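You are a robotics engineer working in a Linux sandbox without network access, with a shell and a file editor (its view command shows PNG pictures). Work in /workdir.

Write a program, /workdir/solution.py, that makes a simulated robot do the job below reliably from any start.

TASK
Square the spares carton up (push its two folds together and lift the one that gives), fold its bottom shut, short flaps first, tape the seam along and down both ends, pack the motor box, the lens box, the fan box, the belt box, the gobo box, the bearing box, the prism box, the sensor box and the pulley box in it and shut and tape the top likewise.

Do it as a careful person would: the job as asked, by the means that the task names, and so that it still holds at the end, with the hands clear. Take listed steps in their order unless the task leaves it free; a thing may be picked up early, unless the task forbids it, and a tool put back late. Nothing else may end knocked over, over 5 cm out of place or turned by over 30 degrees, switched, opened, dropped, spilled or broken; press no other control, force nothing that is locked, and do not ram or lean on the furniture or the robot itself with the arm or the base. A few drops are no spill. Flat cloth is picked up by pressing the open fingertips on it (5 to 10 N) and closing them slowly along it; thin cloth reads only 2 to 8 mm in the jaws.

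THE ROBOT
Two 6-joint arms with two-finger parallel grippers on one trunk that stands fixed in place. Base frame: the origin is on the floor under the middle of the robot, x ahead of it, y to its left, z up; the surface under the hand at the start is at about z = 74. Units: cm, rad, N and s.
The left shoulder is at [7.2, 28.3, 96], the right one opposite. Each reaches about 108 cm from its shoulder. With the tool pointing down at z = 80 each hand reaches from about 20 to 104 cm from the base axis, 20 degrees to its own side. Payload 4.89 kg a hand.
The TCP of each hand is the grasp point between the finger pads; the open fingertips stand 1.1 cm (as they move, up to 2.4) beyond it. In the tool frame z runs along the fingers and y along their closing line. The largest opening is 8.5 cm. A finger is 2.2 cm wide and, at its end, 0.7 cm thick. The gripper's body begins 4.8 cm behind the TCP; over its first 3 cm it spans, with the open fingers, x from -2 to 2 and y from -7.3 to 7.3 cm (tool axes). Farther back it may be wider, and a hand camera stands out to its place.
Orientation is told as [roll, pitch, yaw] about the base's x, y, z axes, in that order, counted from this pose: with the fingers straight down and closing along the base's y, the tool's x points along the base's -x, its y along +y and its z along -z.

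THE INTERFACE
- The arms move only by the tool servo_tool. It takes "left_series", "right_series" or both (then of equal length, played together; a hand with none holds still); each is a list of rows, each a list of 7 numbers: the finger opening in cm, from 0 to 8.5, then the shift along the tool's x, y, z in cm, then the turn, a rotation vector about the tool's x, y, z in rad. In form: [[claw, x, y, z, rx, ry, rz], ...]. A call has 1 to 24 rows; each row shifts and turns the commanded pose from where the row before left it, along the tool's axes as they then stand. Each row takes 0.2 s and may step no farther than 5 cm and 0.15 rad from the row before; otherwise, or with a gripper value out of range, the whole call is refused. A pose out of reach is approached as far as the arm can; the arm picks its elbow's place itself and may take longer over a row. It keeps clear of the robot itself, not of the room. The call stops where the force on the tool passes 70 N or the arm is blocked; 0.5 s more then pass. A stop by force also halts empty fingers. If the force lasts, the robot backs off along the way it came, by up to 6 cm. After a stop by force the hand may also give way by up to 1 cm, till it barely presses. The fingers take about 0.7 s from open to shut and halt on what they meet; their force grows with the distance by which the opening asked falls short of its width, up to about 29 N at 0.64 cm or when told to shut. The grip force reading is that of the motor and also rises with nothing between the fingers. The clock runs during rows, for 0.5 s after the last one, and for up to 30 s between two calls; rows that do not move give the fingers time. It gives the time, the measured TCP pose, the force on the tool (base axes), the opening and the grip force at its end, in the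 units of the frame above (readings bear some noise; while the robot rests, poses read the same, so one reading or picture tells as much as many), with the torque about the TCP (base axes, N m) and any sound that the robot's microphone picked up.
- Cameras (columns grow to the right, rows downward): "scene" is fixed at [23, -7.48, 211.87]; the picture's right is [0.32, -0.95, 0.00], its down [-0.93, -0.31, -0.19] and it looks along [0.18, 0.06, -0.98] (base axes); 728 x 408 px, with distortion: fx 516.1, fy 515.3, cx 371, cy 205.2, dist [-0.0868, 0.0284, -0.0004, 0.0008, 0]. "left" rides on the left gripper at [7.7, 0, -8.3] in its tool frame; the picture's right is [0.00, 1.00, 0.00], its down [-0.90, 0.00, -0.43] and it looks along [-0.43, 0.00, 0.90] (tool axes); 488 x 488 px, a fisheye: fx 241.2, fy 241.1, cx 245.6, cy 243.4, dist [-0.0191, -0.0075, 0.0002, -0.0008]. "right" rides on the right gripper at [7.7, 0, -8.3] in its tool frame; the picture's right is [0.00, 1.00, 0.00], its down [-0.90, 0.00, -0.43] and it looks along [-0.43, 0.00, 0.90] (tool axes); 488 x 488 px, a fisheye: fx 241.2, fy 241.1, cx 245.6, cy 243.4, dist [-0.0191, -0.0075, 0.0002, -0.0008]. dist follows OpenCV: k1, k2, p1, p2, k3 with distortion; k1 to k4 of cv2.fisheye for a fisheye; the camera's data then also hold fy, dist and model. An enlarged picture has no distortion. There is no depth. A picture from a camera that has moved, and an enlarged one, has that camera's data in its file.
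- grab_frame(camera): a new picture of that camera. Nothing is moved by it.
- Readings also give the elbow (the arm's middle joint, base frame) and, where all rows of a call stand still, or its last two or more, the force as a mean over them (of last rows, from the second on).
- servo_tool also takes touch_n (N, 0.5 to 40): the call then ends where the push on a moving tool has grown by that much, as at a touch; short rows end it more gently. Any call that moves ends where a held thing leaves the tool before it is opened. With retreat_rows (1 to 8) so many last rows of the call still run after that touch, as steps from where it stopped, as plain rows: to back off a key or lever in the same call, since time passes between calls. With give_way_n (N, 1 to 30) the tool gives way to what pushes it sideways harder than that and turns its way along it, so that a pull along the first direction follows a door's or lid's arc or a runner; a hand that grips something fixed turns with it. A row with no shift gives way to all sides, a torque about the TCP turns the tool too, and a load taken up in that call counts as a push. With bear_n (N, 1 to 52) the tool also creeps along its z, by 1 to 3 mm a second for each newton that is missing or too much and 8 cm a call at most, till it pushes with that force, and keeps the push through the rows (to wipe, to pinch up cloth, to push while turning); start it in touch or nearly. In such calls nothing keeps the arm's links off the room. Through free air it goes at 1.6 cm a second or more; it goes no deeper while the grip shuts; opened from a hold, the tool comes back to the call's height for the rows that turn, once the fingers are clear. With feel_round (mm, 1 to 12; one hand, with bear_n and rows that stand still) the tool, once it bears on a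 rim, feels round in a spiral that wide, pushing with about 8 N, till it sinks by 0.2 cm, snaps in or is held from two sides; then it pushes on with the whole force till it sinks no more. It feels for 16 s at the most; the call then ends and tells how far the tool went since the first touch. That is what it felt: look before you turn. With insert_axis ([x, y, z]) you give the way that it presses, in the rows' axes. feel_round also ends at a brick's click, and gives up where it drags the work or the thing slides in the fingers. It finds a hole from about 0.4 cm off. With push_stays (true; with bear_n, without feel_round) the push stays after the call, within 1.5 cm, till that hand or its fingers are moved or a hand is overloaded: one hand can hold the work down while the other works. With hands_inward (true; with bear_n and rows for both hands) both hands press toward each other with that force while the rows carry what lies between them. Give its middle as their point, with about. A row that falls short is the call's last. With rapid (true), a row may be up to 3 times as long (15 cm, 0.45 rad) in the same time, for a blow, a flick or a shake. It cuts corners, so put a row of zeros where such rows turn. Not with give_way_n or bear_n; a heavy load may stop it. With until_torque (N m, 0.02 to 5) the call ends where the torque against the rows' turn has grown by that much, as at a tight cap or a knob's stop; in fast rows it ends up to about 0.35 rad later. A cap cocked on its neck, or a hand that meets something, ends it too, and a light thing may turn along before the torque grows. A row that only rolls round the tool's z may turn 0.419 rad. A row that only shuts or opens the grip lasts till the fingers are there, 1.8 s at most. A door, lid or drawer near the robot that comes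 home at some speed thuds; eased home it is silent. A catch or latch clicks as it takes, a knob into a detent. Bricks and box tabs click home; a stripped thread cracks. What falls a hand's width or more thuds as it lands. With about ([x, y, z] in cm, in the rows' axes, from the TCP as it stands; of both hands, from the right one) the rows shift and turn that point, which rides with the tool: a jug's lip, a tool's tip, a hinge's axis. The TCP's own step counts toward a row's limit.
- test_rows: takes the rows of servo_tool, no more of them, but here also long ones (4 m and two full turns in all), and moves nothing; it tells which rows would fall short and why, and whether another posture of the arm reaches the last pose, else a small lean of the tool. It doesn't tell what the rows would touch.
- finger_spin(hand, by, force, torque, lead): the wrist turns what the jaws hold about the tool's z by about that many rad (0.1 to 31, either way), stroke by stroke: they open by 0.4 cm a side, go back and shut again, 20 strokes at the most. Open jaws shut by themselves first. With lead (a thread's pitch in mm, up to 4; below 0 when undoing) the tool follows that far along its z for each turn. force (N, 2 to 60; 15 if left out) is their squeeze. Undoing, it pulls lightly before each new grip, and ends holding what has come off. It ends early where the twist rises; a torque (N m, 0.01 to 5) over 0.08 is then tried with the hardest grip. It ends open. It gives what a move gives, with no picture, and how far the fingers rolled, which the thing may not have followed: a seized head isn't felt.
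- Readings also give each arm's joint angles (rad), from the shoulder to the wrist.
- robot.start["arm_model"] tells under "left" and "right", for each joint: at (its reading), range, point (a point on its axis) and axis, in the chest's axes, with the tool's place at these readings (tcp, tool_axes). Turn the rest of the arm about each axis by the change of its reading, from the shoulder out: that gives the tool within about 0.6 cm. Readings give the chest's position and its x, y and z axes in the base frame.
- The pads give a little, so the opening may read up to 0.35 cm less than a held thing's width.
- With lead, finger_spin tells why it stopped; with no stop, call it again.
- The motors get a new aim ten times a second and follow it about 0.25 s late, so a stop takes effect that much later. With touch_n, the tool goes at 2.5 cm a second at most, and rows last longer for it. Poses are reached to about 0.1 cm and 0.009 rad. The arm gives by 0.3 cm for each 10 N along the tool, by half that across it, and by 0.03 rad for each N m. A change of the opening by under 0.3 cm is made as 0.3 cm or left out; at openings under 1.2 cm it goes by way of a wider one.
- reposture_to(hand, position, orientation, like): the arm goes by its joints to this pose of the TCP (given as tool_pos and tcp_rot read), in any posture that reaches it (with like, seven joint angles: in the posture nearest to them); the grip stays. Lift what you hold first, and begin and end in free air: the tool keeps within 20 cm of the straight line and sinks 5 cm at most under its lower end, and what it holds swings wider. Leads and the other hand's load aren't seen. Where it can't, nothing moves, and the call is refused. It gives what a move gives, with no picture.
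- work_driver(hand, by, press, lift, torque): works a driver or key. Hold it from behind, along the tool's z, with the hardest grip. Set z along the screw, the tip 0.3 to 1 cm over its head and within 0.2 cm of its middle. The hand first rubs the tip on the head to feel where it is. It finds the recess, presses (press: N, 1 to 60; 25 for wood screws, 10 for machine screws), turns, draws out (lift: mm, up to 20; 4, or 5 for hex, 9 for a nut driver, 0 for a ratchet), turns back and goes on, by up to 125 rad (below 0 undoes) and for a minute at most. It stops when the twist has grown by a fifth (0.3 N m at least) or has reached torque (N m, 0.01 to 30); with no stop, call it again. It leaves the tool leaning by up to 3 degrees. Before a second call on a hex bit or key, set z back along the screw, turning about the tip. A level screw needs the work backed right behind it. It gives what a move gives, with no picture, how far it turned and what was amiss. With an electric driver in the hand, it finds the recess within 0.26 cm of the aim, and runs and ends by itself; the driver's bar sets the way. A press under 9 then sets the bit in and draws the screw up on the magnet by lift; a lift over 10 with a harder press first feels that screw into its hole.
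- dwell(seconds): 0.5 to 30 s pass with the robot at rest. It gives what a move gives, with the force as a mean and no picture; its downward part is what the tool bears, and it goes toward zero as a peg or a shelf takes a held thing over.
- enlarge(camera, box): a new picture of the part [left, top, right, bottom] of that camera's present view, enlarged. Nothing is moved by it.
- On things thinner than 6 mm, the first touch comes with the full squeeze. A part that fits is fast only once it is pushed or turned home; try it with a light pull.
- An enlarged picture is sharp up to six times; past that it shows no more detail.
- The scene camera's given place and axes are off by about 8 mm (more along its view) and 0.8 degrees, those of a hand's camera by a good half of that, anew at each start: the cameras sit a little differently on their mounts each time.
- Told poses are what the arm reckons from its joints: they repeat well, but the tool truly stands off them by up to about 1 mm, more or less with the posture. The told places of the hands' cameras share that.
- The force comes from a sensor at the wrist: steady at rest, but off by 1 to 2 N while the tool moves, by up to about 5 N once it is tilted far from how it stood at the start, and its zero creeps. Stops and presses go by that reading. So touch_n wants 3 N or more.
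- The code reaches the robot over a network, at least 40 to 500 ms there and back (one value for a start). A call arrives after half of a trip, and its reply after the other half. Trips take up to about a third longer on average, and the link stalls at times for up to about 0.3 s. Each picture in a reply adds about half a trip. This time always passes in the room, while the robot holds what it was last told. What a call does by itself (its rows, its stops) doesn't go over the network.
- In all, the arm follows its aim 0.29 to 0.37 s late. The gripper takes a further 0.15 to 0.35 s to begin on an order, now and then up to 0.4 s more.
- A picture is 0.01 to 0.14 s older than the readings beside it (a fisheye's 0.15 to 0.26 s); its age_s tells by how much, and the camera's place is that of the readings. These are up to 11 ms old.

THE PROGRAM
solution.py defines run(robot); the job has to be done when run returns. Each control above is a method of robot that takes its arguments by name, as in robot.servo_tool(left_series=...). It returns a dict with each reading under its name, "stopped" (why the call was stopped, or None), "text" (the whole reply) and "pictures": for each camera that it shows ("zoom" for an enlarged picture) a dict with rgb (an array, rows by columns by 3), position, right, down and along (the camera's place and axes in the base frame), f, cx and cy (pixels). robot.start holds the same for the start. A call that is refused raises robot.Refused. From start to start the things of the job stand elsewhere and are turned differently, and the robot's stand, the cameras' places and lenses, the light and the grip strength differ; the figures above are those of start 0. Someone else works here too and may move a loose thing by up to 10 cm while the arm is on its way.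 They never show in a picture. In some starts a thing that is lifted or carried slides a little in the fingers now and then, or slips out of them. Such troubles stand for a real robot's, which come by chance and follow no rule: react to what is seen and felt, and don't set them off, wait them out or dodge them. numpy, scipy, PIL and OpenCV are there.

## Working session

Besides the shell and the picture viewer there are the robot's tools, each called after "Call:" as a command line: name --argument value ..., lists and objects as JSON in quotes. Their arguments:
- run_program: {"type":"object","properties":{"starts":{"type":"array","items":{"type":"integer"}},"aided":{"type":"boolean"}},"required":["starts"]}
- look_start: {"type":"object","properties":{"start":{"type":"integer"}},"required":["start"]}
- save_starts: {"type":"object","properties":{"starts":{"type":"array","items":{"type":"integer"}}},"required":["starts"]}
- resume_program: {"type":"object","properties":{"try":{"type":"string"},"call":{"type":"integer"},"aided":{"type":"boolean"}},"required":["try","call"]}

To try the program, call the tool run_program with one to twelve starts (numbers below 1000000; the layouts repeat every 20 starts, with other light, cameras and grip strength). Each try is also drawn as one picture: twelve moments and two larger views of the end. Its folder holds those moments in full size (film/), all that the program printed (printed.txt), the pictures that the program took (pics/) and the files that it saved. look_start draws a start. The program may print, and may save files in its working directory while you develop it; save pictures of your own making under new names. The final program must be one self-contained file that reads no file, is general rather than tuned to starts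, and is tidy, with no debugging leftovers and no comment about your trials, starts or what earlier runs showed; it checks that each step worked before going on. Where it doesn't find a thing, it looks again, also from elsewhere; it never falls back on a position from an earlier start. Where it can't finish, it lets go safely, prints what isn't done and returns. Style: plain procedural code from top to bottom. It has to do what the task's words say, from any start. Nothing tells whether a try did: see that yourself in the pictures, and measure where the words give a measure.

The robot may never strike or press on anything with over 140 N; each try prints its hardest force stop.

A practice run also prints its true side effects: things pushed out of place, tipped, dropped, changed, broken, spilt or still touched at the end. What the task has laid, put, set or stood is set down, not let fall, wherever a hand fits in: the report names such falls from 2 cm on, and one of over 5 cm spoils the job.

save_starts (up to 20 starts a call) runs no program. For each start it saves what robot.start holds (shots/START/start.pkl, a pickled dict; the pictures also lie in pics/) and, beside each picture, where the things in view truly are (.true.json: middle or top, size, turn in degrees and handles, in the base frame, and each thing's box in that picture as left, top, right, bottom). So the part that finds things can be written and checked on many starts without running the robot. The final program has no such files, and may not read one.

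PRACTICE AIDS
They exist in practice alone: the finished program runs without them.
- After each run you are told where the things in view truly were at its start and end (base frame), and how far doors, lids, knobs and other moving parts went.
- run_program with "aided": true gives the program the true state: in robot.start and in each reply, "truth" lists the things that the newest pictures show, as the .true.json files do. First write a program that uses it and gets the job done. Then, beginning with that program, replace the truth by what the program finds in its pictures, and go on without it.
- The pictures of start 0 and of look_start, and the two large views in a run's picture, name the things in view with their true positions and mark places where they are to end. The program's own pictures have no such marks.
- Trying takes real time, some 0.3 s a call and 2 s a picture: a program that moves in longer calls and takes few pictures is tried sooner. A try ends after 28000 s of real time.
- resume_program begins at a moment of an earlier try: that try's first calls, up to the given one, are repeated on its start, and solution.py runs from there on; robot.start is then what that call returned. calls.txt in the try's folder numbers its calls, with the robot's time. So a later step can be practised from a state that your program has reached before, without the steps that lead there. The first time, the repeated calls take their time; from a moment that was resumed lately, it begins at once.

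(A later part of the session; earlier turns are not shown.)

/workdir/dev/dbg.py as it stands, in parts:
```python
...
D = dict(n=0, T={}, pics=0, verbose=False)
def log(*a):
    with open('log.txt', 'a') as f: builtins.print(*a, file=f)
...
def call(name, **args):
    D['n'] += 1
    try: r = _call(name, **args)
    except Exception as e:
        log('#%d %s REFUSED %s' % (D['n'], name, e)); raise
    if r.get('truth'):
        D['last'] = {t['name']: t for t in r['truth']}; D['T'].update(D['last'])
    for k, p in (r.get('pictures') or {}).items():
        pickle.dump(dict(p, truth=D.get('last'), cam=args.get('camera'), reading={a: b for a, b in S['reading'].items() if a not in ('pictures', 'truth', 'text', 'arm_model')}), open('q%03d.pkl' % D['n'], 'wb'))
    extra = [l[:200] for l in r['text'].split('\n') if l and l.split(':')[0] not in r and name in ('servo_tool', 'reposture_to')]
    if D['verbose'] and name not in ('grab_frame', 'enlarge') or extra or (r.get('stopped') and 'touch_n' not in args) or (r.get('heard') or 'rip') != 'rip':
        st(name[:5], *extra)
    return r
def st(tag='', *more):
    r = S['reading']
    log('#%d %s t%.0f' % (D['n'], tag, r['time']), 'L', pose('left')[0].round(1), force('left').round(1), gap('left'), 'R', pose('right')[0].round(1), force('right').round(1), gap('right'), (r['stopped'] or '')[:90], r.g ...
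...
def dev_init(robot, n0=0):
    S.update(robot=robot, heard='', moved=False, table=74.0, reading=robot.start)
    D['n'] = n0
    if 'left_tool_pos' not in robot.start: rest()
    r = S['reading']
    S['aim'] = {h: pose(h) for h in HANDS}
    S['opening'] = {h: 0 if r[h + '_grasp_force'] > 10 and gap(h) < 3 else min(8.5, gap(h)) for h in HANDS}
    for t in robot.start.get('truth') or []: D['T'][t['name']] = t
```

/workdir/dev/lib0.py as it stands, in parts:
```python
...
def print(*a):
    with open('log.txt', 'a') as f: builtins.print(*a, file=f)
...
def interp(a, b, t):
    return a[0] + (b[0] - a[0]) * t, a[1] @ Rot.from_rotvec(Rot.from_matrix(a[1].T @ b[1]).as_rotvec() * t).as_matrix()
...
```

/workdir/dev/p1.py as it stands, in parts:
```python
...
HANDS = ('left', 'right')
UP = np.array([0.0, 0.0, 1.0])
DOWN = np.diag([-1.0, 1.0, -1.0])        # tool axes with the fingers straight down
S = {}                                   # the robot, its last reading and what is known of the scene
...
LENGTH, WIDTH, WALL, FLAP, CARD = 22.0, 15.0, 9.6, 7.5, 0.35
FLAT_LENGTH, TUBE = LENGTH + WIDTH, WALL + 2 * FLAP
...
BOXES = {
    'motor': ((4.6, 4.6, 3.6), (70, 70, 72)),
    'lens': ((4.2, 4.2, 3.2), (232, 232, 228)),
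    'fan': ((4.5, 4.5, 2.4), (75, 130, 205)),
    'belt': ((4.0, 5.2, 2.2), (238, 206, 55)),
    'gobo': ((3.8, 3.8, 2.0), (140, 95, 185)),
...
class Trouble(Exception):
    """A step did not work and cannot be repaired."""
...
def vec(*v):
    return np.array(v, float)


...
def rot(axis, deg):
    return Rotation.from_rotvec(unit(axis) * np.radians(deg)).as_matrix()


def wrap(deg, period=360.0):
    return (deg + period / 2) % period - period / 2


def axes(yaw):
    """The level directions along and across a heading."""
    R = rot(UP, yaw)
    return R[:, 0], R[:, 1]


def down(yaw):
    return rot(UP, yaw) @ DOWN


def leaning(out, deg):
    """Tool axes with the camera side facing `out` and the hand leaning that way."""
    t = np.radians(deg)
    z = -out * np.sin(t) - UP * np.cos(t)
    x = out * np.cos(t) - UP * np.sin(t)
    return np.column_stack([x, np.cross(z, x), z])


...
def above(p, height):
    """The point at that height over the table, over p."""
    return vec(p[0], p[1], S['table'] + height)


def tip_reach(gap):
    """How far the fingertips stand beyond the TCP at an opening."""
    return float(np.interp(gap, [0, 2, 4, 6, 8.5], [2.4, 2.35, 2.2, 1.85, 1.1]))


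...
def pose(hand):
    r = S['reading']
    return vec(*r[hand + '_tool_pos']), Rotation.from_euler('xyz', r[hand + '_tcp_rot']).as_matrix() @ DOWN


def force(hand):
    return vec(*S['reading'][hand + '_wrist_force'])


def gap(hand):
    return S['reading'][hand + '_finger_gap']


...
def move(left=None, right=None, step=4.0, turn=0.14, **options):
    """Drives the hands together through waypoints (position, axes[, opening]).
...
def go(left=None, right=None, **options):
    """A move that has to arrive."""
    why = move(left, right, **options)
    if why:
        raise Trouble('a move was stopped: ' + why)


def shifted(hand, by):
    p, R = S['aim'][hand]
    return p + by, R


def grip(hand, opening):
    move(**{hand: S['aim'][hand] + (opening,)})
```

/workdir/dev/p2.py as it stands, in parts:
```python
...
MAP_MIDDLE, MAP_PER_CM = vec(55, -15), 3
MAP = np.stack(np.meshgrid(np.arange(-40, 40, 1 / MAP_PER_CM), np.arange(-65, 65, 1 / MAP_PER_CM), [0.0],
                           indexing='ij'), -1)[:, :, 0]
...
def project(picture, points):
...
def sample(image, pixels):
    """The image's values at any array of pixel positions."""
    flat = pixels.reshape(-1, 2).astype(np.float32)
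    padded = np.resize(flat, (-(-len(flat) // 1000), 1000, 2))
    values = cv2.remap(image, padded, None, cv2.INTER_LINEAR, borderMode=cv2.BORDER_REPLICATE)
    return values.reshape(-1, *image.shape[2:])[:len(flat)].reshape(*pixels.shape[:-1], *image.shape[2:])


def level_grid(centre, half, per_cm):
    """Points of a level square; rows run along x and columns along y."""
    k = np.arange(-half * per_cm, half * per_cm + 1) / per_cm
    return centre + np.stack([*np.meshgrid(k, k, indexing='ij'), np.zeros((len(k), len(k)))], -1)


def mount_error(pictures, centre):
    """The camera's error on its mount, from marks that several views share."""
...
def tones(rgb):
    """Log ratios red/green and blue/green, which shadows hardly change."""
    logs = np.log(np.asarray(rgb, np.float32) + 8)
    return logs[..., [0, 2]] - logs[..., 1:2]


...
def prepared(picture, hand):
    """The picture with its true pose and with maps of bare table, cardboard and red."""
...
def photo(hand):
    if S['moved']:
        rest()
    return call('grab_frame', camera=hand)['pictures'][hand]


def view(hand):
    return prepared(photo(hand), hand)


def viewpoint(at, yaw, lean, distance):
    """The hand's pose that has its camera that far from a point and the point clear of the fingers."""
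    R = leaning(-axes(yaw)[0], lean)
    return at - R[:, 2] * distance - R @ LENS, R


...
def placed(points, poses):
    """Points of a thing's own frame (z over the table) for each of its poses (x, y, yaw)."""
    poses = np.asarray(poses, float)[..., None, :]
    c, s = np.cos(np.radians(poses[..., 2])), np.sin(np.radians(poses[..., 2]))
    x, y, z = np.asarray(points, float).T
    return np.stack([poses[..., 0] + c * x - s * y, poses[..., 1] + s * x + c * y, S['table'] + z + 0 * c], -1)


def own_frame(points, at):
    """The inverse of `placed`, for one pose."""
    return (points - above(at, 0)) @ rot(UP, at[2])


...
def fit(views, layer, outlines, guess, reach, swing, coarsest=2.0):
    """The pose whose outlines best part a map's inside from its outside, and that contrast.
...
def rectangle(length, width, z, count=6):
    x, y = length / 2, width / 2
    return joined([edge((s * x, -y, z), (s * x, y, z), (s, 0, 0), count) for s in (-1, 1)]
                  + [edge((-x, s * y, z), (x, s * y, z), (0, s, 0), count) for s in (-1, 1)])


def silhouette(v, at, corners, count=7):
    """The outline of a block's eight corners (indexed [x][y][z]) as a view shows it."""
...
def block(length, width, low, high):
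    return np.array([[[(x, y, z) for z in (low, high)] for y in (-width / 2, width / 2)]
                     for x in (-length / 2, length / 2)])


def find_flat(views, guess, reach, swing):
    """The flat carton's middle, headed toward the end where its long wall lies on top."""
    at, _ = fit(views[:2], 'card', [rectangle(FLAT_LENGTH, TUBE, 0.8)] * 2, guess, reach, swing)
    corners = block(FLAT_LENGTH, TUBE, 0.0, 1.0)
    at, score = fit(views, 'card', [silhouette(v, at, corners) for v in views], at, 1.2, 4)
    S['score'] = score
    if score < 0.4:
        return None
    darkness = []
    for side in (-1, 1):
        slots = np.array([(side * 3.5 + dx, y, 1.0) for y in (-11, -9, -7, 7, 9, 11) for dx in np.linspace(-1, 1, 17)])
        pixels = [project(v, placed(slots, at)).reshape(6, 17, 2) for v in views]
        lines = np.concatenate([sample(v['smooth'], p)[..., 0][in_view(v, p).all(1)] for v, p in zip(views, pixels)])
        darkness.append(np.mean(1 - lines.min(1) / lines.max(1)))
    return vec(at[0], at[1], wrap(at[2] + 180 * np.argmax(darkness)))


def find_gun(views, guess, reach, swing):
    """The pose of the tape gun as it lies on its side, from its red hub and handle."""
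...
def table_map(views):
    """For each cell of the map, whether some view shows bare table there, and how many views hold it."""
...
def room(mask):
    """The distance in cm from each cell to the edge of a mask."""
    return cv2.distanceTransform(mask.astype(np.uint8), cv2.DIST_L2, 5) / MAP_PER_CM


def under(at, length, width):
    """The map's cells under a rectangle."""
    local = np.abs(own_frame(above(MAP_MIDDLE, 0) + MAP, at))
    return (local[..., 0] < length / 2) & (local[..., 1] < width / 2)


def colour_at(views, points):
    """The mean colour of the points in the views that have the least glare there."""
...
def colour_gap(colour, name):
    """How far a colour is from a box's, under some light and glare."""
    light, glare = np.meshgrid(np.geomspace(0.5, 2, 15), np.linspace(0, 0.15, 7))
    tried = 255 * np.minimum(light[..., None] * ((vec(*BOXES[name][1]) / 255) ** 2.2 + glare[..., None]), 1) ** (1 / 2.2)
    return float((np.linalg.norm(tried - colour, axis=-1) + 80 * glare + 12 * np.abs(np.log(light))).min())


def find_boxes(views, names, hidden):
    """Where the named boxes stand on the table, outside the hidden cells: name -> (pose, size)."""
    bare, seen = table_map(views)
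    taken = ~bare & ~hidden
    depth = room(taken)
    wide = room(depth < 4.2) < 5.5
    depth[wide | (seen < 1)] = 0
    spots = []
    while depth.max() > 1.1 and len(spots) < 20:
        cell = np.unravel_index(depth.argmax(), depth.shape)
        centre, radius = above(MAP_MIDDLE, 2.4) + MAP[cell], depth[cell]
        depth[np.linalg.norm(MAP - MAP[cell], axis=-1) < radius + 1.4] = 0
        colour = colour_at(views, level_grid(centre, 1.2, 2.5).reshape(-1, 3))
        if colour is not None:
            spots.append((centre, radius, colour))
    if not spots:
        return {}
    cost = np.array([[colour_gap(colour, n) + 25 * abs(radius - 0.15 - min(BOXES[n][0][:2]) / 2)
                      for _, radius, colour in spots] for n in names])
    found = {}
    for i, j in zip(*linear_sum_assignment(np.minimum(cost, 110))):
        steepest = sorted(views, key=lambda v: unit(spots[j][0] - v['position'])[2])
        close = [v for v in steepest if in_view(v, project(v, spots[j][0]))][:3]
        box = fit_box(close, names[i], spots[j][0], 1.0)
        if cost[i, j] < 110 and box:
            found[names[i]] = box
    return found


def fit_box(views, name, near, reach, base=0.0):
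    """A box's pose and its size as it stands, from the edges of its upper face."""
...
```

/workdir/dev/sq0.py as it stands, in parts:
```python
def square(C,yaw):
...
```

```bash
cd /workdir/dev
cat > p3.py <<'E'


# ---------------------------------------------------------------- looking round

HALVES = {'left': vec(52, 14), 'right': vec(52, -42)}
SURVEY = ((0, -10, 48), (-80, -28, 37), (-80, 22, 37), (0, 25, 33), (0, -12, 30), (80, 22, 37), (80, -28, 37))
SEARCH = ((0, -10, 48), (-80, 22, 42), (0, 22, 42), (80, 22, 42))


def raise_hands(height, hands=HANDS):
    """Straight up, to at least that height over the table."""
    go(**{h: shifted(h, UP * max(S['table'] + height - S['aim'][h][0][2], 0)) for h in hands})


def tour(stops, targets):
    """Each hand's pictures of its target from several sides."""
    raise_hands(32, targets)
    pictures = {h: [] for h in targets}
    for stop in stops:
        move(**{h: viewpoint(above(p, 0), *stop) for h, p in targets.items()})
        for h in targets:
            pictures[h].append(photo(h))
    return pictures


def feel_table(views):
    """Touches the table in the widest bare place."""
    cells = above(MAP_MIDDLE, 0) + MAP
    score = room(table_map(views)[0]) * (np.abs(cells[..., :2] - (50, 14)) < (12, 18)).all(-1)
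    spot = cells[np.unravel_index(score.argmax(), score.shape)]
    go(left=[(above(spot, 25), DOWN, 0), (above(spot, 7), DOWN)])
    if not move(left=(above(spot, -1), DOWN), step=0.3, touch_n=4):
        raise Trouble('the table was not felt')
    go(left=shifted('left', UP * 0.5))
    move(left=shifted('left', -UP * 1.2), step=0.05, touch_n=3)
    S['table'] = pose('left')[0][2] - tip_reach(0)
    raise_hands(20, ['left'])


def survey():
    """Calibrates the hands' cameras, feels the table and finds the things on it."""
    pictures = tour(SURVEY, HALVES)
    for h, middle in HALVES.items():
        S['mount'][h] = mount_error(pictures[h], above(middle, 1))[0]
        outer = level_grid(above(middle + (0, 8 if h == 'left' else -20), 0), 16, 1)
        first = pictures[h][0]
        S['table tone'][h] = np.median(tones(sample(first['rgb'], project(first, outer))), axis=(0, 1))
    views = [prepared(pictures[h][i], h) for i in range(len(SURVEY)) for h in HANDS]
    feel_table(views)
    S['carton'] = find_flat(views, vec(50, -20, -60), 24, 90)
    if S['carton'] is None:
        look_at_flat(vec(50, -20, -60), 24, 90)
    S['gun'] = find_gun(views[1::2], vec(54, -55, 0), 20, 60)
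    if S['gun'] is None:
        look_at_gun(vec(54, -55, 0), 20, 60)
    hidden = under(S['carton'], FLAT_LENGTH + 1, TUBE + 1)
    S['boxes'] = find_boxes(views, list(BOXES), hidden)
    S['floor'] = table_map(views)[0] | hidden
    if len(S['boxes']) < len(BOXES):
        search_boxes(list(BOXES), hidden)
    for at, size in S['boxes'].values():
        S['floor'] |= under(at, size[0] + 3, size[1] + 3)


def search_boxes(names, hidden):
    """Looks over the table again for the named boxes."""
    for middle in (HALVES['left'], vec(45, 24), vec(56, 4)):
        views = [prepared(p, 'left') for p in tour(SEARCH, {'left': middle})['left']]
        found = find_boxes(views, names, hidden)
        S['boxes'].update(found)
        if len(found) == len(names):
            break
    return found


def pair_of_views(middle, attempt):
    """Both hands' views of a point from opposite sides, which differ with the attempt."""
    raise_hands(32)
    lean, distance, swing = ((30, 40, 0), (35, 46, 25), (25, 50, -25))[attempt]
    move(left=viewpoint(middle, swing - 80, lean, distance), right=viewpoint(middle, swing + 80, lean, distance))
    return [view(h) for h in HANDS]


def look_at_flat(guess, reach=12, swing=40):
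    for attempt in range(3):
        at = find_flat(pair_of_views(above(guess, 0), attempt), guess, reach, swing)
        if at is not None:
            S['carton'] = at
            return at
    raise Trouble('the flat carton was not found')


def look_at_carton(shapes):
    """Finds the carton near where it was and tells which of the shapes fits it best."""
    for attempt in range(3):
        views = pair_of_views(above(S['carton'], shapes[0][..., 2].max() / 2), attempt)
        fits = [fit_block(views, corners, S['carton'], 12, 30) for corners in shapes]
        best = int(np.argmax([score for _, score in fits]))
        if fits[best][1] > 0.5:
            S['carton'] = fits[best][0]
            return best
    raise Trouble('the carton was not found as it should stand')


def look_at_gun(guess, reach=12, swing=40):
    raise_hands(26, ['right'])
    for distance in (34, 44, 52):
        views = []
        for yaw, lean in ((70, 15), (0, 0)):
            move(right=viewpoint(above(guess, 3) - 4 * axes(guess[2])[0], guess[2] + yaw, lean, distance))
            views.append(view('right'))
        at = find_gun(views, guess, reach, swing)
        if at is not None:
            S['gun'] = at
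            return at
    raise Trouble('the tape gun was not found')


# ---------------------------------------------------------------- handling the boxes

SEAM = -55                               # the heading of the standing carton's seam


def distance_to(points, at, length, width):
    """The level distance from points to a rectangle."""
    return np.linalg.norm(np.maximum(np.abs(own_frame(points, at)[..., :2]) - (length / 2, width / 2), 0), axis=-1)


def tilted(yaw, tilt):
    return leaning(-axes(yaw)[0], tilt)


def holding(base, yaw, tilt, width):
    """The hand's pose on a box whose underside's middle is at `base`."""
    R = tilted(yaw, tilt)
    return base + UP * (0.5 + 1.1 * abs(R[2, 0])) - R[:, 2] * (tip_reach(width) - 0.5) + UP * 0.5, R


def grasps(name, obstacles):
    """The ways to take a box, best first: heading, width between the jaws, opening."""
    at, size = S['boxes'][name]
    others = [(a, *s[:2]) for n, (a, s) in S['boxes'].items() if n != name] + obstacles
    ways = []
    for quarter in range(4):
        yaw, width = SEAM + wrap(at[2] + 90 * quarter - SEAM), size[1 - quarter % 2]
        tips = placed([(x, y * (width / 2 + 0.5), 0) for x in (-1.3, 0, 1.3) for y in (-1, 1)], (at[0], at[1], yaw))
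        clear = min([distance_to(tips, *o).min() for o in others] + [9])
        cost = 8 * max(2 - clear, 0) + (abs(yaw - SEAM) / 90) ** 2
        ways.append((cost, yaw, width, width + np.clip(2 * (clear - 0.7), 1.0, 2.6)))
    return [way[1:] for way in sorted(ways) if abs(way[1] - SEAM) < 140]


def look_at_box(name):
    """Updates a box's pose from right above it; False if it is not there."""
    at, size = S['boxes'][name]
    for yaw, lean in ((SEAM, 0), (0, 15)):
        move(left=viewpoint(above(at, size[2]), yaw, lean, 26))
        views = [view('left')]
        box = fit_box(views, name, at, 1.6)
        if box and is_box(views, name, *box):
            S['boxes'][name] = box
            return True
    return False


def pick(name, tilt, obstacles, hidden):
    """Takes a box off the table with the left hand; returns its heading and its width in the jaws."""
    for attempt in range(4):
        if name not in S['boxes'] or not look_at_box(name):
            waiting = [n for n in BOXES if n not in S['packed']]
            if name not in search_boxes(waiting, hidden) or not look_at_box(name):
                continue
        at = S['boxes'][name][0]
        for yaw, width, opening in grasps(name, obstacles):
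            p, R = holding(above(at, 0), yaw, tilt, width)
            if not move(left=[(p + UP * 14, R, opening), (p + UP * 4.5, R)]):
                break
            raise_hands(20, ['left'])
        else:
            continue
        if not move(left=(p, R), step=0.5, touch_n=6):
            grip('left', 0)
            if abs(gap('left') - width) < 0.6 and not move(left=shifted('left', UP * 4.6), step=1.5):
                return yaw, width
        grip('left', opening)
        raise_hands(20, ['left'])
    raise Trouble('the %s box could not be taken' % name)


def set_down(base, yaw, tilt, width):
    """Lowers the held box till it stands and lets go; returns the height of its underside."""
    p, R = holding(base, yaw, tilt, width)
    if not move(left=(p + UP * 0.5, R), step=0.5, touch_n=6):
        move(left=(p - UP * 1.2, R), step=0.1, touch_n=3)
    height = base[2] + pose('left')[0][2] - p[2]
    grip('left', width + 1.3)
    return height


def clear_space(busy):
    """Moves the boxes that stand in the busy cells to free places on the left."""
    cells = above(MAP_MIDDLE, 0) + MAP
    handy = (np.abs(cells[..., :2] - (52, 22)) < (17, 18)).all(-1)
    flat = [(S['carton'], FLAT_LENGTH, TUBE)]
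    for _ in range(2 * len(BOXES)):
        inside = [n for n, (at, size) in S['boxes'].items() if (under(at, *size[:2]) & busy).any()]
        if not inside:
            return
        name = max(inside, key=lambda n: S['boxes'][n][0][1])
        yaw, width = pick(name, 0, flat, under(S['carton'], FLAT_LENGTH + 1, TUBE + 1))
        at, size = S['boxes'][name]
        free = S['floor'].copy()
        for other, (a, s) in S['boxes'].items():
            free &= ~under(a, *s[:2]) | (other == name)
        fits = np.minimum(room(free), 6.0) * handy * (room(~busy) > 3.6)
        spot = cells[np.unravel_index((fits - 0.01 * np.linalg.norm(cells - above(at, 0), axis=-1)).argmax(), fits.shape)]
        p, R = holding(spot, SEAM + wrap(yaw - SEAM, 180) * 0, 0, width)
        move(left=(p + UP * 4.6, R), step=3)
        if gap('left') > width - 1:
            set_down(spot, SEAM, 0, width)
            S['boxes'][name] = (vec(spot[0], spot[1], at[2] + SEAM - yaw), size)
        raise_hands(20, ['left'])
    raise Trouble('the boxes could not be moved out of the way')


# ---------------------------------------------------------------- squaring and turning the carton

def drag(goal):
    """Slides the flat carton under two fingertips toward a pose, by a limited turn at a time."""
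    at = S['carton']
    turn = np.clip(wrap(goal[2] - at[2]), -55, 55)
    turning = vec(goal[0] - 5 * min(abs(turn) / 20, 1), goal[1], 0)

    def fingers(middle, share, height):
        line = axes(-90 + turn * (share - 0.5))[0] * 10.5
        return {'left': (above(middle, height) - line, down(-60), 0), 'right': (above(middle, height) + line, down(60), 0)}

    go(**fingers(at, 0, 16))
    go(**fingers(at, 0, 4.2))
    move(**{h: [S['aim'][h]] * 8 for h in HANDS}, bear_n=7)
    stops = [fingers(turning, share, 0) for share in (0, 0.25, 0.5, 0.75, 1)] + [fingers(goal, 1, 0)]
    move(**{h: [(s[h][0] + UP * (S['aim'][h][0][2] - S['table']), s[h][1]) for s in stops] for h in HANDS}, step=1.2, bear_n=7)
    raise_hands(12)
    look_at_flat(vec(goal[0], goal[1], at[2] + turn))


def make_room():
    """Brings the flat carton to where both hands can work it, with nothing near."""
    goal = vec(50, -14.5, -82)
    while distance_to(above(goal, 0) - (3, 0, 0), S['gun'], 30.7, 12.5) < 25.5:
        goal[1] += 0.5
    S['bench'] = vec(goal[0], goal[1] - 0.5, SEAM)
    clear_space(MAP_MIDDLE[1] + MAP[..., 1] < goal[1] + 25.5)
    look_at_flat(S['carton'])
    for _ in range(6):
        if np.linalg.norm((S['carton'] - goal)[:2]) < 2.5 and abs(wrap(S['carton'][2] - goal[2])) < 5:
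            return
        drag(goal)
    raise Trouble('the flat carton could not be brought to the middle')


def push_folds():
    """Pushes the flat carton's folds together, lifts the right one and leads it well past square."""
    yaw = S['carton'][2]
    along, across = axes(yaw)
    origin = above(S['carton'], 0) - along * FLAT_LENGTH / 2
    upright, straddling = down(yaw), rot(across, 10) @ down(yaw + 90)

    def stop(s, z, tilt=0):
        R = rot(across, -tilt)
        return origin + along * s + UP * (z + 2.2 * np.sin(np.radians(tilt))) + R @ (2.4 * UP - 1.1 * along), R @ upright, 0

    def pusher(s, z):
        return origin + along * s + UP * z + straddling @ vec(0, 4.25, -1.1), straddling, 8.5

    go(left=[stop(-1.0, 14), stop(-1.0, 2)], right=[pusher(FLAT_LENGTH + 1.4, z) for z in (14, 2)])
    if move(left=stop(-1.0, 0.15), right=pusher(FLAT_LENGTH + 1.4, 0.3), step=0.3, touch_n=6):
        return
    if not move(right=pusher(FLAT_LENGTH - 4, 0.3), step=0.2, touch_n=10):
        return
    for _ in range(6):
        missing = 45 - force('right') @ along
        if missing > 3:
            move(right=shifted('right', -along * min(1.2, missing / 17)), step=0.4)
    squeeze = (pusher(FLAT_LENGTH - 1.0, 0.3)[0] - S['aim']['right'][0]) @ along

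    def raised(deg):
        c, s = np.cos(np.radians(deg)), np.sin(np.radians(deg))
        z = min(WIDTH * s - 0.22, WIDTH * s - 0.78 + np.interp(deg, [90, 105, 115], [0.5, 0.3, 0]))
        x = np.interp(deg, [40, 80], [WIDTH * c + CARD * s, ((z - CARD) * c + CARD) / s])
        x -= np.interp(deg, [10, 20, 40, 90, 110], [squeeze, 0.55 * squeeze, 0.8, 0.4, 0.3])
        return stop(-1.0 - CARD * s, 0.15, np.interp(deg, [40, 70, 90, 100], [0, 15, 28, 35])), pusher(LENGTH - 1.0 + x, z)

    left, right = zip(*[raised(deg) for deg in (5, 10, 15, *range(20, 101, 10))])
    move(left=list(left), right=list(right), step=0.6, turn=0.06)
    go(left=[shifted('left', -along * 3 + UP * 2), shifted('left', -along * 12 + UP * 12)])
    move(right=[raised(deg)[1] for deg in (*range(105, 131, 5), 134, *range(130, 64, -5))], step=0.7)
    go(right=shifted('right', along * 2 + UP * 6))


def lying(deg):
    """The corners of the tube on its side, with its short walls raised by an angle."""
    corners = block(LENGTH + 2 * CARD, TUBE, 0, (WIDTH + 2 * CARD) * np.sin(np.radians(deg)))
    corners[..., 0] += WIDTH / 2 * np.cos(np.radians(deg)) * vec(-1, 1)
    return corners


def square_up():
    for _ in range(3):
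        push_folds()
        if look_at_carton([lying(deg) for deg in (75, 90, 60, 40, 20, 4)]) < 3:
            return
    raise Trouble('the carton could not be squared up')


def clamping(middle, yaw, half, spin):
    """Both hands' poses with their fingertips on the carton's end walls."""
    along = axes(yaw)[0]
    poses = {}
    for hand, out in zip(HANDS, (-along, along)):
        R = rot(along, spin) @ leaning(out, 45)
        poses[hand] = (middle + out * half + R @ vec(1.1, 0, -2.0), R, 6.0)
    return poses


def carry(start, end, *ways, **options):
    """Moves the clamping hands through (middle, yaw, half, spin) states, whatever the carton does."""
    for _ in range(4):
        poses = [clamping(*[a + (b - a) * t for a, b in zip(start, end)]) for t in np.linspace(0, 1, 5)[1:]]
        why = move(**{h: [p[h] for p in poses] for h in HANDS}, **options)
        if not why or 'held thing' not in why:
            return why
        start = end


def turn_carton(grip_height, offset, new_height, quarter=True):
    """Clamps the carton by its end walls, rolls it a quarter turn away and stands it on the bench place.

    The walls' middle is `offset` across from the carton's place, at the given heights before and after."""
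    yaw, spin = S['carton'][2], 45 * quarter
    middle = above(S['carton'], grip_height) + axes(yaw)[1] * offset
    go(**clamping(middle + UP * 16, yaw, 17, spin))
    go(**clamping(middle, yaw, 15, spin))
    half = 10.9
    move(**clamping(middle, yaw, half, spin), step=0.4)
    for _ in range(3):
        squeeze = (force('right') - force('left')) @ axes(yaw)[0] / 2
        if abs(squeeze - 14) > 3:
            half += np.clip((squeeze - 14) / 30, -0.4, 0.4)
            move(**clamping(middle, yaw, half, spin), step=0.3)
    high = 16.5 if quarter else grip_height + 1
    states = [(middle, yaw, half, spin), (above(middle, high), yaw, half, spin),
              (above(S['bench'], high), SEAM, half, -spin), (above(S['bench'], new_height + 1), SEAM, half, -spin)]
    for start, end in zip(states, states[1:]):
        carry(start, end, step=1.5, turn=0.08)
    move(**clamping(above(S['bench'], new_height - 1), SEAM, half, -spin), step=0.15, touch_n=4)
    middle = above(S['bench'], new_height)
    middle[2] += S['aim']['left'][0][2] - clamping(middle, SEAM, half, -spin)['left'][0][2]
    move(**clamping(middle, SEAM, 14, -spin), step=0.6)
    go(**clamping(middle + UP * 16, SEAM, 17, -spin))
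    go(**clamping(above(middle, 32), SEAM, 17, 0))
    S['carton'] = S['bench'].copy()
E
python3 - <<'E'
s=open('/workdir/dev/p2.py').read()
s=s.replace("def find_flat(",'''def fit_block(views, corners, guess, reach, swing):
    """The pose of a cardboard block of the given corners, and how well it fits."""
    for span, turn in ((reach, swing), (1.2, 4)):
        guess, score = fit(views, 'card', [silhouette(v, guess, corners) for v in views], guess, span, turn)
    return guess, score


def find_flat(''')
s=s.replace("def find_boxes(",'''def is_box(views, name, at, size, base=0.0):
    """Whether the colour of the face there is like the named box's."""
    colour = colour_at(views, level_grid(above(at, base + size[2]), 1.2, 2.5).reshape(-1, 3))
    return colour is not None and colour_gap(colour, name) < min(colour_gap(colour, n) for n in BOXES) + 30


def find_boxes(''')
open('/workdir/dev/p2.py','w').write(s)
s=open('/workdir/dev/dbg.py').read()
s=s.replace("    S.update(robot=robot, heard='', moved=False, table=74.0, reading=robot.start)","    S.update(robot=robot, heard='', moved=False, table=74.0, reading=robot.start, mount={}, packed=[]); S['table tone'] = {}")
s+='''
def keep(tag):
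    """state for a later resume"""
    pickle.dump({k: v for k, v in S.items() if k not in ('robot', 'reading')}, open('state_%s.pkl' % tag, 'wb'))
    c = D['T'].get('spares carton', {}); i = D['T'].get('spares carton inside', {})
    log('== %s at #%d t%.0f' % (tag, D['n'], S['reading']['time']), 'mine', S.get('carton'), 'true', c.get('centre'), c.get('yaw'), c.get('tilt'), 'in', i.get('top'), i.get('yaw'),
        ' '.join('%s=%.0f' % (''.join(w[0] for w in n.split()[2:]), t['now']) for n, t in sorted(D['T'].items()) if 'now' in t and abs(t['now']) > 2))
def traced(name):
    f = globals()[name]
    def g(*a, **k):
        r = f(*a, **k)
        log('  %s%s #%d ->' % (name, tuple(x for x in a if isinstance(x, (str, int, float))), D['n']), r)
        return r
    globals()[name] = g
'''
open('/workdir/dev/dbg.py','w').write(s)
E
cat > t1.py <<'E'
def run(robot):
    dev_init(robot)
    for n in ('pick','set_down','look_at_flat','look_at_carton','fit_block','search_boxes'): traced(n)
    try:
        survey(); keep('survey'); log(S['table'],S['gun'],{n:a.round(1).tolist() for n,(a,s) in S['boxes'].items()})
        make_room(); keep('room')
        D['verbose']=True
        square_up(); keep('square')
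        turn_carton(7.7,0,12.35); look_at_carton([block(22.7,15.7,0,TUBE)]); keep('stood')
    except Exception: log(traceback.format_exc())
E
cat mk.sh; ./mk.sh p1.py p2.py p3.py dbg.py t1.py
```

```text
#!/bin/bash
cd /workdir/dev; cat "$@" > ../solution.py; python3 -m py_compile ../solution.py
```

Call:
run_program --starts '[1]' --aided true

```text
start 1: the program ran to its end; ended at 261 s after 174 calls; force stops 1, the hardest at 70 N; side effects: none; picture: runs/041_start1/film.png
truly, at the start (base frame, cm): spares carton middle [33.5, -19.1, 74.2], turned -72.0 degrees; motor box middle [63.7, 5.4, 75.8], turned 55.0 degrees; spares carton inside top [29.5, -20.4, 81.8], turned -72.0 degrees; lens box middle [42.8, 3.0, 75.6], turned -18.0 degrees; fan box middle [60.6, 13.6, 75.2], turned 136.0 degrees; belt box middle [36.9, 10.7, 75.1], turned 36.0 degrees; gobo box middle [57.6, -7.7, 75.0], turned -5.0 degrees; bearing box middle [49.2, 9.8, 75.4], turned -174.0 degrees; prism box middle [49.7, 19.6, 75.5], turned 31.0 degrees; sensor box middle [52.4, -19.4, 75.0], turned 177.0 degrees; pulley box middle [47.1, -4.0, 75.3], turned -54.0 degrees; spares carton back top flap middle [46.4, -30.7, 75.1], turned to 0.0 degrees (shut 90.0, open 0.0); spares carton back wall middle [38.2, -33.4, 75.1], turned to 178.0 degrees (shut 90.0, open 0.0); spares carton back bottom flap middle [30.0, -36.1, 75.1], turned to 0.0 degrees (shut 90.0, open 0.0); red tape gun middle [44.4, -62.5, 76.9], turned -15.0 degrees; spares carton front top flap middle [41.7, -16.4, 74.2], turned to 0.0 degrees (shut 90.0, open 0.0)
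truly, at the end (base frame, cm): spares carton middle [33.5, -19.1, 74.2], turned -72.0 degrees; motor box middle [68.6, 17.8, 75.8], turned 36.0 degrees; spares carton inside top [29.5, -20.4, 81.8], turned -72.0 degrees; lens box middle [57.3, 22.8, 75.6], turned -55.0 degrees; fan box middle [60.7, 14.7, 75.2], turned 125.0 degrees; belt box middle [36.9, 14.7, 75.1], turned 35.0 degrees; gobo box middle [57.6, -7.7, 75.0], turned -5.0 degrees; bearing box middle [41.7, 22.4, 75.4], turned -145.0 degrees; prism box middle [49.7, 19.6, 75.5], turned 31.0 degrees; sensor box middle [52.4, -19.4, 75.0], turned 177.0 degrees; pulley box middle [47.3, 27.7, 75.3], turned -55.0 degrees; spares carton back top flap middle [46.4, -30.7, 75.1], turned to 0.0 degrees (shut 90.0, open 0.0); spares carton front top flap middle [41.7, -16.4, 74.2], turned to 0.0 degrees (shut 90.0, open 0.0); spares carton left top flap middle [40.3, -13.2, 74.8], turned to 0.0 degrees (shut 90.0, open 0.0); carton leaflet middle [78.9, -30.7, 87.3], turned -84.0 degrees; spares carton back wall middle [38.2, -33.4, 75.1], turned to 178.0 degrees (shut 90.0, open 0.0)
truly, parts that move: spares carton back top flap turns from 90 (shut) to 0 (open) degrees: 0 at the start, 0 to 0 on the way, 0 at the end; spares carton back wall turns from 90 (shut) to 0 (open) degrees: 178 at the start, 178 to 178 on the way, 178 at the end; spares carton back bottom flap turns from 90 (shut) to 0 (open) degrees: 0 at the start, 0 to 0 on the way, 0 at the end; spares carton front top flap turns from 90 (shut) to 0 (open) degrees: 0 at the start, 0 to 0 on the way, 0 at the end; spares carton left top flap turns from 90 (shut) to 0 (open) degrees: 0 at the start, 0 to 0 on the way, 0 at the end; spares carton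 left wall turns from 90 (shut) to 0 (open) degrees: 2 at the start, 2 to 2 on the way, 2 at the end; spares carton right top flap turns from 90 (shut) to 0 (open) degrees: -0 at the start, -0 to -0 on the way, -0 at the end; spares carton right wall turns from 90 (shut) to 0 (open) degrees: 2 at the start, 2 to 2 on the way, 2 at the end
```

```bash
cd /workdir/runs/041_start1; cut -c1-260 log.txt; head -30 calls.txt | cut -c1-150
```

```text
== survey at #34 t49 mine [ 35.66 -25.74 -71.73] true [33.5, -19.1, 74.2] -72.0 0 in [29.5, -20.4, 81.8] -72.0 bw=178
73.99 [ 44.41 -62.47 -14.1 ] {'motor': [63.6, 5.3, -34.2], 'lens': [42.8, 2.9, -18.3], 'fan': [60.5, 13.5, 46.3], 'belt': [36.9, 10.6, 37.0], 'gobo': [57.6, -7.7, -4.8], 'bearing': [49.1, 9.7, 6.5], 'prism': [49.7, 19.5, 31.1], 'sensor': [52.4, -19.4, -3.4], '
  pick('fan', 0) #41 -> (np.float64(-43.20356575458129), 4.5)
  set_down(-55, 0, 4.5) #45 -> 74.0575
  pick('belt', 0) #53 -> (np.float64(-53.90723981434371), 4.0)
  set_down(-55, 0, 4.0) #57 -> 73.94999999999999
  pick('bearing', 0) #65 -> (np.float64(-83.54828571984115), 3.4)
  set_down(-55, 0, 3.4) #69 -> 74.40499999999999
  pick('motor', 0) #77 -> (np.float64(-35.28807201930354), 4.6)
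  set_down(-55, 0, 4.6) #81 -> 74.12499999999999
  pick('lens', 0) #89 -> (np.float64(-17.757575494913368), 4.2)
#90 servo t150 L [52.9 16.8 81.3] [-0.6 -0.2  0.2] 1.43 R [ 55.4 -22.2  95.8] [-1.3 -0.6  0.5] 8.53 stopped in row 7 (left hand): the held thing left the tool; the commanded pose is now the  
  search_boxes() #110 -> {'motor': (array([68.33, 17.58, 38.15]), (4.6, 4.6, 3.6)), 'lens': (array([ 47.88,   9.79, -31.34]), (4.2, 4.2, 3.2)), 'fan': (array([60.63, 14.62, 34.93]), (4.5, 4.5, 2.4)), 'belt': (array([36.92, 14.58, 35.48]), (4.0, 5.2, 2.2)), 'go
  pick('lens', 0) #117 -> (np.float64(-31.33689793220003), 4.2)
  set_down(-55, 0, 4.2) #121 -> 73.99499999999998
  pick('pulley', 0) #129 -> (np.float64(-52.98328931758874), 3.2)
  set_down(-55, 0, 3.2) #133 -> 73.97999999999999
Traceback (most recent call last):
  File "solution.py", line 916, in run
    make_room(); keep('room')
    ~~~~~~~~~^^
  File "solution.py", line 747, in make_room
    clear_space(MAP_MIDDLE[1] + MAP[..., 1] < goal[1] + 25.5)
    ~~~~~~~~~~~^^^^^^^^^^^^^^^^^^^^^^^^^^^^^^^^^^^^^^^^^^^^^^
  File "solution.py", line 704, in clear_space
    yaw, width = pick(name, 0, flat, under(S['carton'], FLAT_LENGTH + 1, TUBE + 1))
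                 ~~~~^^^^^^^^^^^^^^^^^^^^^^^^^^^^^^^^^^^^^^^^^^^^^^^^^^^^^^^^^^^^^^
  File "solution.py", line 907, in g
    r = f(*a, **k)
  File "solution.py", line 681, in pick
    raise Trouble('the %s box could not be taken' % name)
<run_path>.Trouble: the gobo box could not be taken

1 1.1 s servo_tool
2 3.8 s servo_tool
3 4.9 s dwell
4 5.0 s grab_frame
5 5.3 s grab_frame
6 9.2 s servo_tool
7 10.4 s dwell
8 10.5 s grab_frame
9 10.8 s grab_frame
10 13.9 s servo_tool
11 15.0 s dwell
12 15.2 s grab_frame
13 15.4 s grab_frame
14 18.3 s servo_tool
15 19.4 s dwell
16 19.6 s grab_frame
17 19.8 s grab_frame
18 21.7 s servo_tool
19 22.8 s dwell
20 23.0 s grab_frame
21 23.2 s grab_frame
22 26.3 s servo_tool
23 27.4 s dwell
24 27.6 s grab_frame
25 27.8 s grab_frame
26 30.9 s servo_tool
27 32.1 s dwell
28 32.3 s grab_frame
29 32.5 s grab_frame
30 39.5 s servo_tool
```

View /workdir/runs/041_start1/film.png

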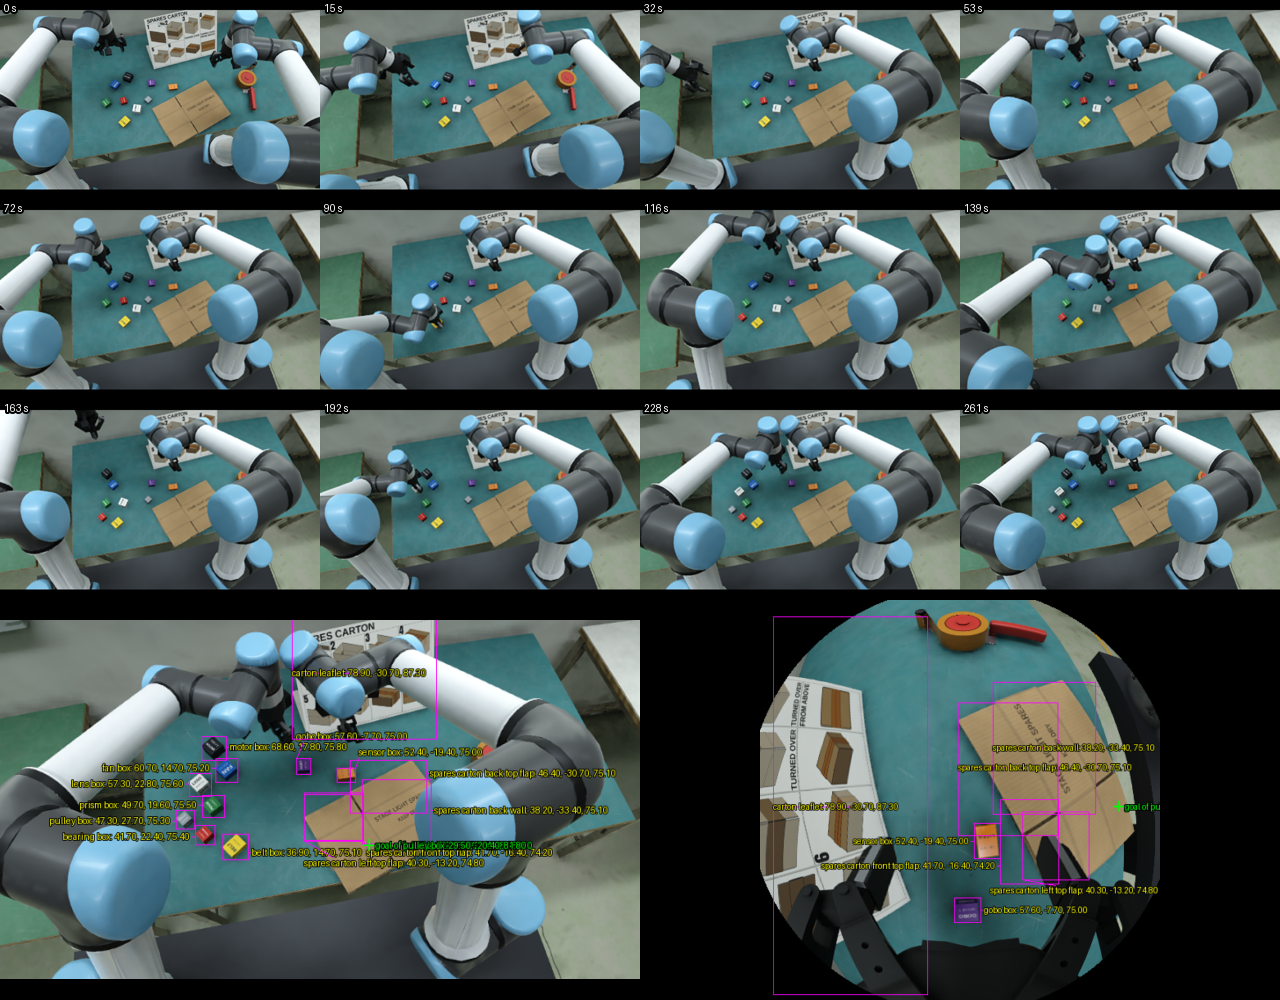

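```bash
cd /workdir/dev; python3 - <<'E'
s=open('dbg.py').read()
s=s.replace("(r.get('stopped') and 'touch_n' not in args)","(r.get('stopped') and ('touch_n' not in args or 'passed' in r['stopped'] or 'blocked' in r['stopped']))")
s=s.replace("extra = [l[:200] for l in r['text'].split('\\n') if l and l.split(':')[0] not in r and name in ('servo_tool', 'reposture_to')]","extra = [l[:200] for l in r['text'].split('\\n') if l and l.split(':')[0] not in r and name in ('servo_tool', 'reposture_to')]\n    if r.get('stops so far') != D.get('stops'): D['stops'] = r.get('stops so far'); extra.append(D['stops'])")
s+='''
_move = move
def move(*a, **k):
    why = _move(*a, **k)
    if why and 'fell short' in why: st('SHORT', why, {h: (w if isinstance(w, tuple) else w[-1])[0].round(1) for h, w in k.items() if h in HANDS}, S['reading'][why.split()[1] + '_joint angles'])
    return why
def restore(robot, blob, n0):
    import base64, zlib
    dev_init(robot, n0); aim = S['aim']
    S.update(pickle.loads(zlib.decompress(base64.b64decode(blob))))
'''
open('dbg.py','w').write(s)
s=open('p3.py').read()
s=s.replace('''def tour(stops''','''def stand_by(hand):
    """Takes a hand up and out to its own side."""
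    raise_hands(30, [hand])
    go(**{hand: (above(vec(48, 24 if hand == 'left' else -54), 30), DOWN)})


def tour(stops''')
s=s.replace("    clear_space(MAP_MIDDLE[1]","    stand_by('right')\n    clear_space(MAP_MIDDLE[1]")
s=s.replace("holding(spot, SEAM + wrap(yaw - SEAM, 180) * 0, 0, width)","holding(spot, SEAM, 0, width)")
open('p3.py','w').write(s)
E
cat > rs.py <<'E'
# python3 rs.py RUN TAG -> st.py with BLOB, N0 ; prints the call to resume at
import sys,glob,zlib,base64,re
d=sorted(glob.glob('/workdir/runs/'+sys.argv[1]+'*'))[-1]
n=int(re.findall(r'== %s at #(\d+)'%sys.argv[2],open(d+'/log.txt').read())[-1])
open('/workdir/dev/st.py','w').write('BLOB=%r\nN0=%d\n'%(base64.b64encode(zlib.compress(open(d+'/state_%s.pkl'%sys.argv[2],'rb').read())),n)); print(d,n)
E
./mk.sh p1.py p2.py p3.py dbg.py t1.py
```

```text
(no output)
```

Call:
run_program --starts '[1]' --aided true

```text
start 1: the program ran to its end; ended at 382 s after 223 calls; force stops 0; side effects: none; picture: runs/042_start1/film.png
truly, at the start (base frame, cm): spares carton middle [33.5, -19.1, 74.2], turned -72.0 degrees; motor box middle [63.7, 5.4, 75.8], turned 55.0 degrees; spares carton inside top [29.5, -20.4, 81.8], turned -72.0 degrees; lens box middle [42.8, 3.0, 75.6], turned -18.0 degrees; fan box middle [60.6, 13.6, 75.2], turned 136.0 degrees; belt box middle [36.9, 10.7, 75.1], turned 36.0 degrees; gobo box middle [57.6, -7.7, 75.0], turned -5.0 degrees; bearing box middle [49.2, 9.8, 75.4], turned -174.0 degrees; prism box middle [49.7, 19.6, 75.5], turned 31.0 degrees; sensor box middle [52.4, -19.4, 75.0], turned 177.0 degrees; pulley box middle [47.1, -4.0, 75.3], turned -54.0 degrees; spares carton back top flap middle [46.4, -30.7, 75.1], turned to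 0.0 degrees (shut 90.0, open 0.0); spares carton back wall middle [38.2, -33.4, 75.1], turned to 178.0 degrees (shut 90.0, open 0.0); spares carton back bottom flap middle [30.0, -36.1, 75.1], turned to 0.0 degrees (shut 90.0, open 0.0); red tape gun middle [44.4, -62.5, 76.9], turned -15.0 degrees; spares carton front top flap middle [41.7, -16.4, 74.2], turned to 0.0 degrees (shut 90.0, open 0.0)
truly, at the end (base frame, cm): spares carton middle [33.6, -19.1, 74.2], turned -71.0 degrees; motor box middle [57.2, 22.9, 75.8], turned 34.0 degrees; spares carton inside top [29.6, -20.5, 81.8], turned -71.0 degrees; lens box middle [47.0, 27.7, 75.6], turned -55.0 degrees; fan box middle [60.6, 14.7, 75.2], turned 125.0 degrees; belt box middle [37.0, 14.7, 75.1], turned 35.0 degrees; gobo box middle [66.0, 25.1, 75.0], turned 35.0 degrees; bearing box middle [41.4, 22.4, 75.4], turned -145.0 degrees; prism box middle [49.7, 19.6, 75.5], turned 31.0 degrees; sensor box middle [34.9, 27.3, 75.0], turned -145.0 degrees; pulley box middle [68.7, 17.6, 75.3], turned -55.0 degrees; spares carton back top flap middle [46.6, -30.4, 75.1], turned to 0.5 degrees (shut 90.0, open 0.0); spares carton left top flap middle [40.2, -13.1, 74.8], turned to -0.0 degrees (shut 90.0, open 0.0); spares carton front top flap middle [41.7, -16.3, 74.2], turned to 0.4 degrees (shut 90.0, open 0.0); spares carton back wall middle [38.5, -33.3, 75.1], turned to 178.0 degrees (shut 90.0, open 0.0); spares carton left wall middle [32.4, -15.8, 74.8], turned to 2.0 degrees (shut 90.0, open 0.0)
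truly, parts that move: spares carton back top flap turns from 90 (shut) to 0 (open) degrees: 0 at the start, 0 to 0.5 on the way, 0.5 at the end; spares carton back wall turns from 90 (shut) to 0 (open) degrees: 178 at the start, 178 to 178 on the way, 178 at the end; spares carton back bottom flap turns from 90 (shut) to 0 (open) degrees: 0 at the start, 0 to 0 on the way, 0 at the end; spares carton front top flap turns from 90 (shut) to 0 (open) degrees: 0 at the start, 0 to 0.4 on the way, 0.4 at the end; spares carton left top flap turns from 90 (shut) to 0 (open) degrees: 0 at the start, -0.1 to 0 on the way, -0 at the end; spares carton left wall turns from 90 (shut) to 0 (open) degrees: 2 at the start, 2 to 2 on the way, 2 at the end; spares carton right top flap turns from 90 (shut) to 0 (open) degrees: -0 at the start, -0 to -0 on the way, -0 at the end; spares carton right wall turns from 90 (shut) to 0 (open) degrees: 2 at the start, 2 to 2 on the way, 2 at the end
```

```bash
cd /workdir/runs/042_start1; cut -c1-240 log.txt
```

```text
== survey at #34 t49 mine [ 35.65 -25.81 -71.67] true [33.5, -19.1, 74.2] -72.0 0 in [29.5, -20.4, 81.8] -72.0 bw=178
74.0 [ 44.49 -62.56 -13.96] {'motor': [63.8, 5.3, -34.2], 'lens': [42.8, 2.8, -17.4], 'fan': [60.5, 13.5, 47.1], 'belt': [36.8, 10.5, 37.0], 'gobo': [57.8, -7.7, -5.8], 'bearing': [49.2, 9.6, 6.5], 'prism': [49.6, 19.5, 32.0], 'sensor': [52
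  pick('fan', 0) #43 -> (np.float64(-43.20356575458129), 4.5)
  set_down(-55, 0, 4.5) #47 -> 73.8875
  pick('belt', 0) #55 -> (np.float64(-52.98178442496783), 4.0)
  set_down(-55, 0, 4.0) #59 -> 73.99
  pick('bearing', 0) #67 -> (np.float64(-83.54828571984115), 3.4)
  set_down(-55, 0, 3.4) #71 -> 73.995
  search_boxes() #99 -> {'motor': (array([ 56.71,   7.25, -27.82]), (4.6, 4.6, 3.6)), 'lens': (array([ 42.79,   2.79, -17.41]), (4.2, 4.2, 3.2)), 'fan': (array([60.58, 14.71, 35.75]), (4.5, 4.5, 2.4)), 'belt': (array([36.92, 14.54, 35.48]),
  pick('motor', 0) #106 -> (np.float64(-27.6582186097244), 4.6)
  set_down(-55, 0, 4.6) #110 -> 74.055
  pick('lens', 0) #118 -> (np.float64(-17.757575494913368), 4.2)
  set_down(-55, 0, 4.2) #121 -> 74.645
  pick('pulley', 0) #129 -> (np.float64(-54.35427860212246), 3.2)
  set_down(-55, 0, 3.2) #133 -> 74.04
  pick('gobo', 0) #141 -> (np.float64(-95.77258646119475), 3.8)
  set_down(-55, 0, 3.8) #145 -> 74.125
  pick('sensor', 0) #153 -> (np.float64(-93.027924946756), 3.2)
  set_down(-55, 0, 3.2) #157 -> 74.25999999999998
  look_at_flat() #163 -> [ 35.75 -26.47 -71.67]
  look_at_flat() #173 -> [ 36.02 -26.6  -71.44]
  look_at_flat() #183 -> [ 36.07 -26.64 -71.27]
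  look_at_flat() #193 -> [ 36.09 -26.59 -71.02]
  look_at_flat() #203 -> [ 36.14 -26.54 -70.85]
  look_at_flat() #213 -> [ 36.15 -26.59 -70.81]
  look_at_flat() #223 -> [ 36.15 -26.49 -70.73]
Traceback (most recent call last):
  File "solution.py", line 934, in run
    make_room(); keep('room')
    ~~~~~~~~~^^
  File "solution.py", line 760, in make_room
    raise Trouble('the flat carton could not be brought to the middle')
<run_path>.Trouble: the flat carton could not be brought to the middle
```

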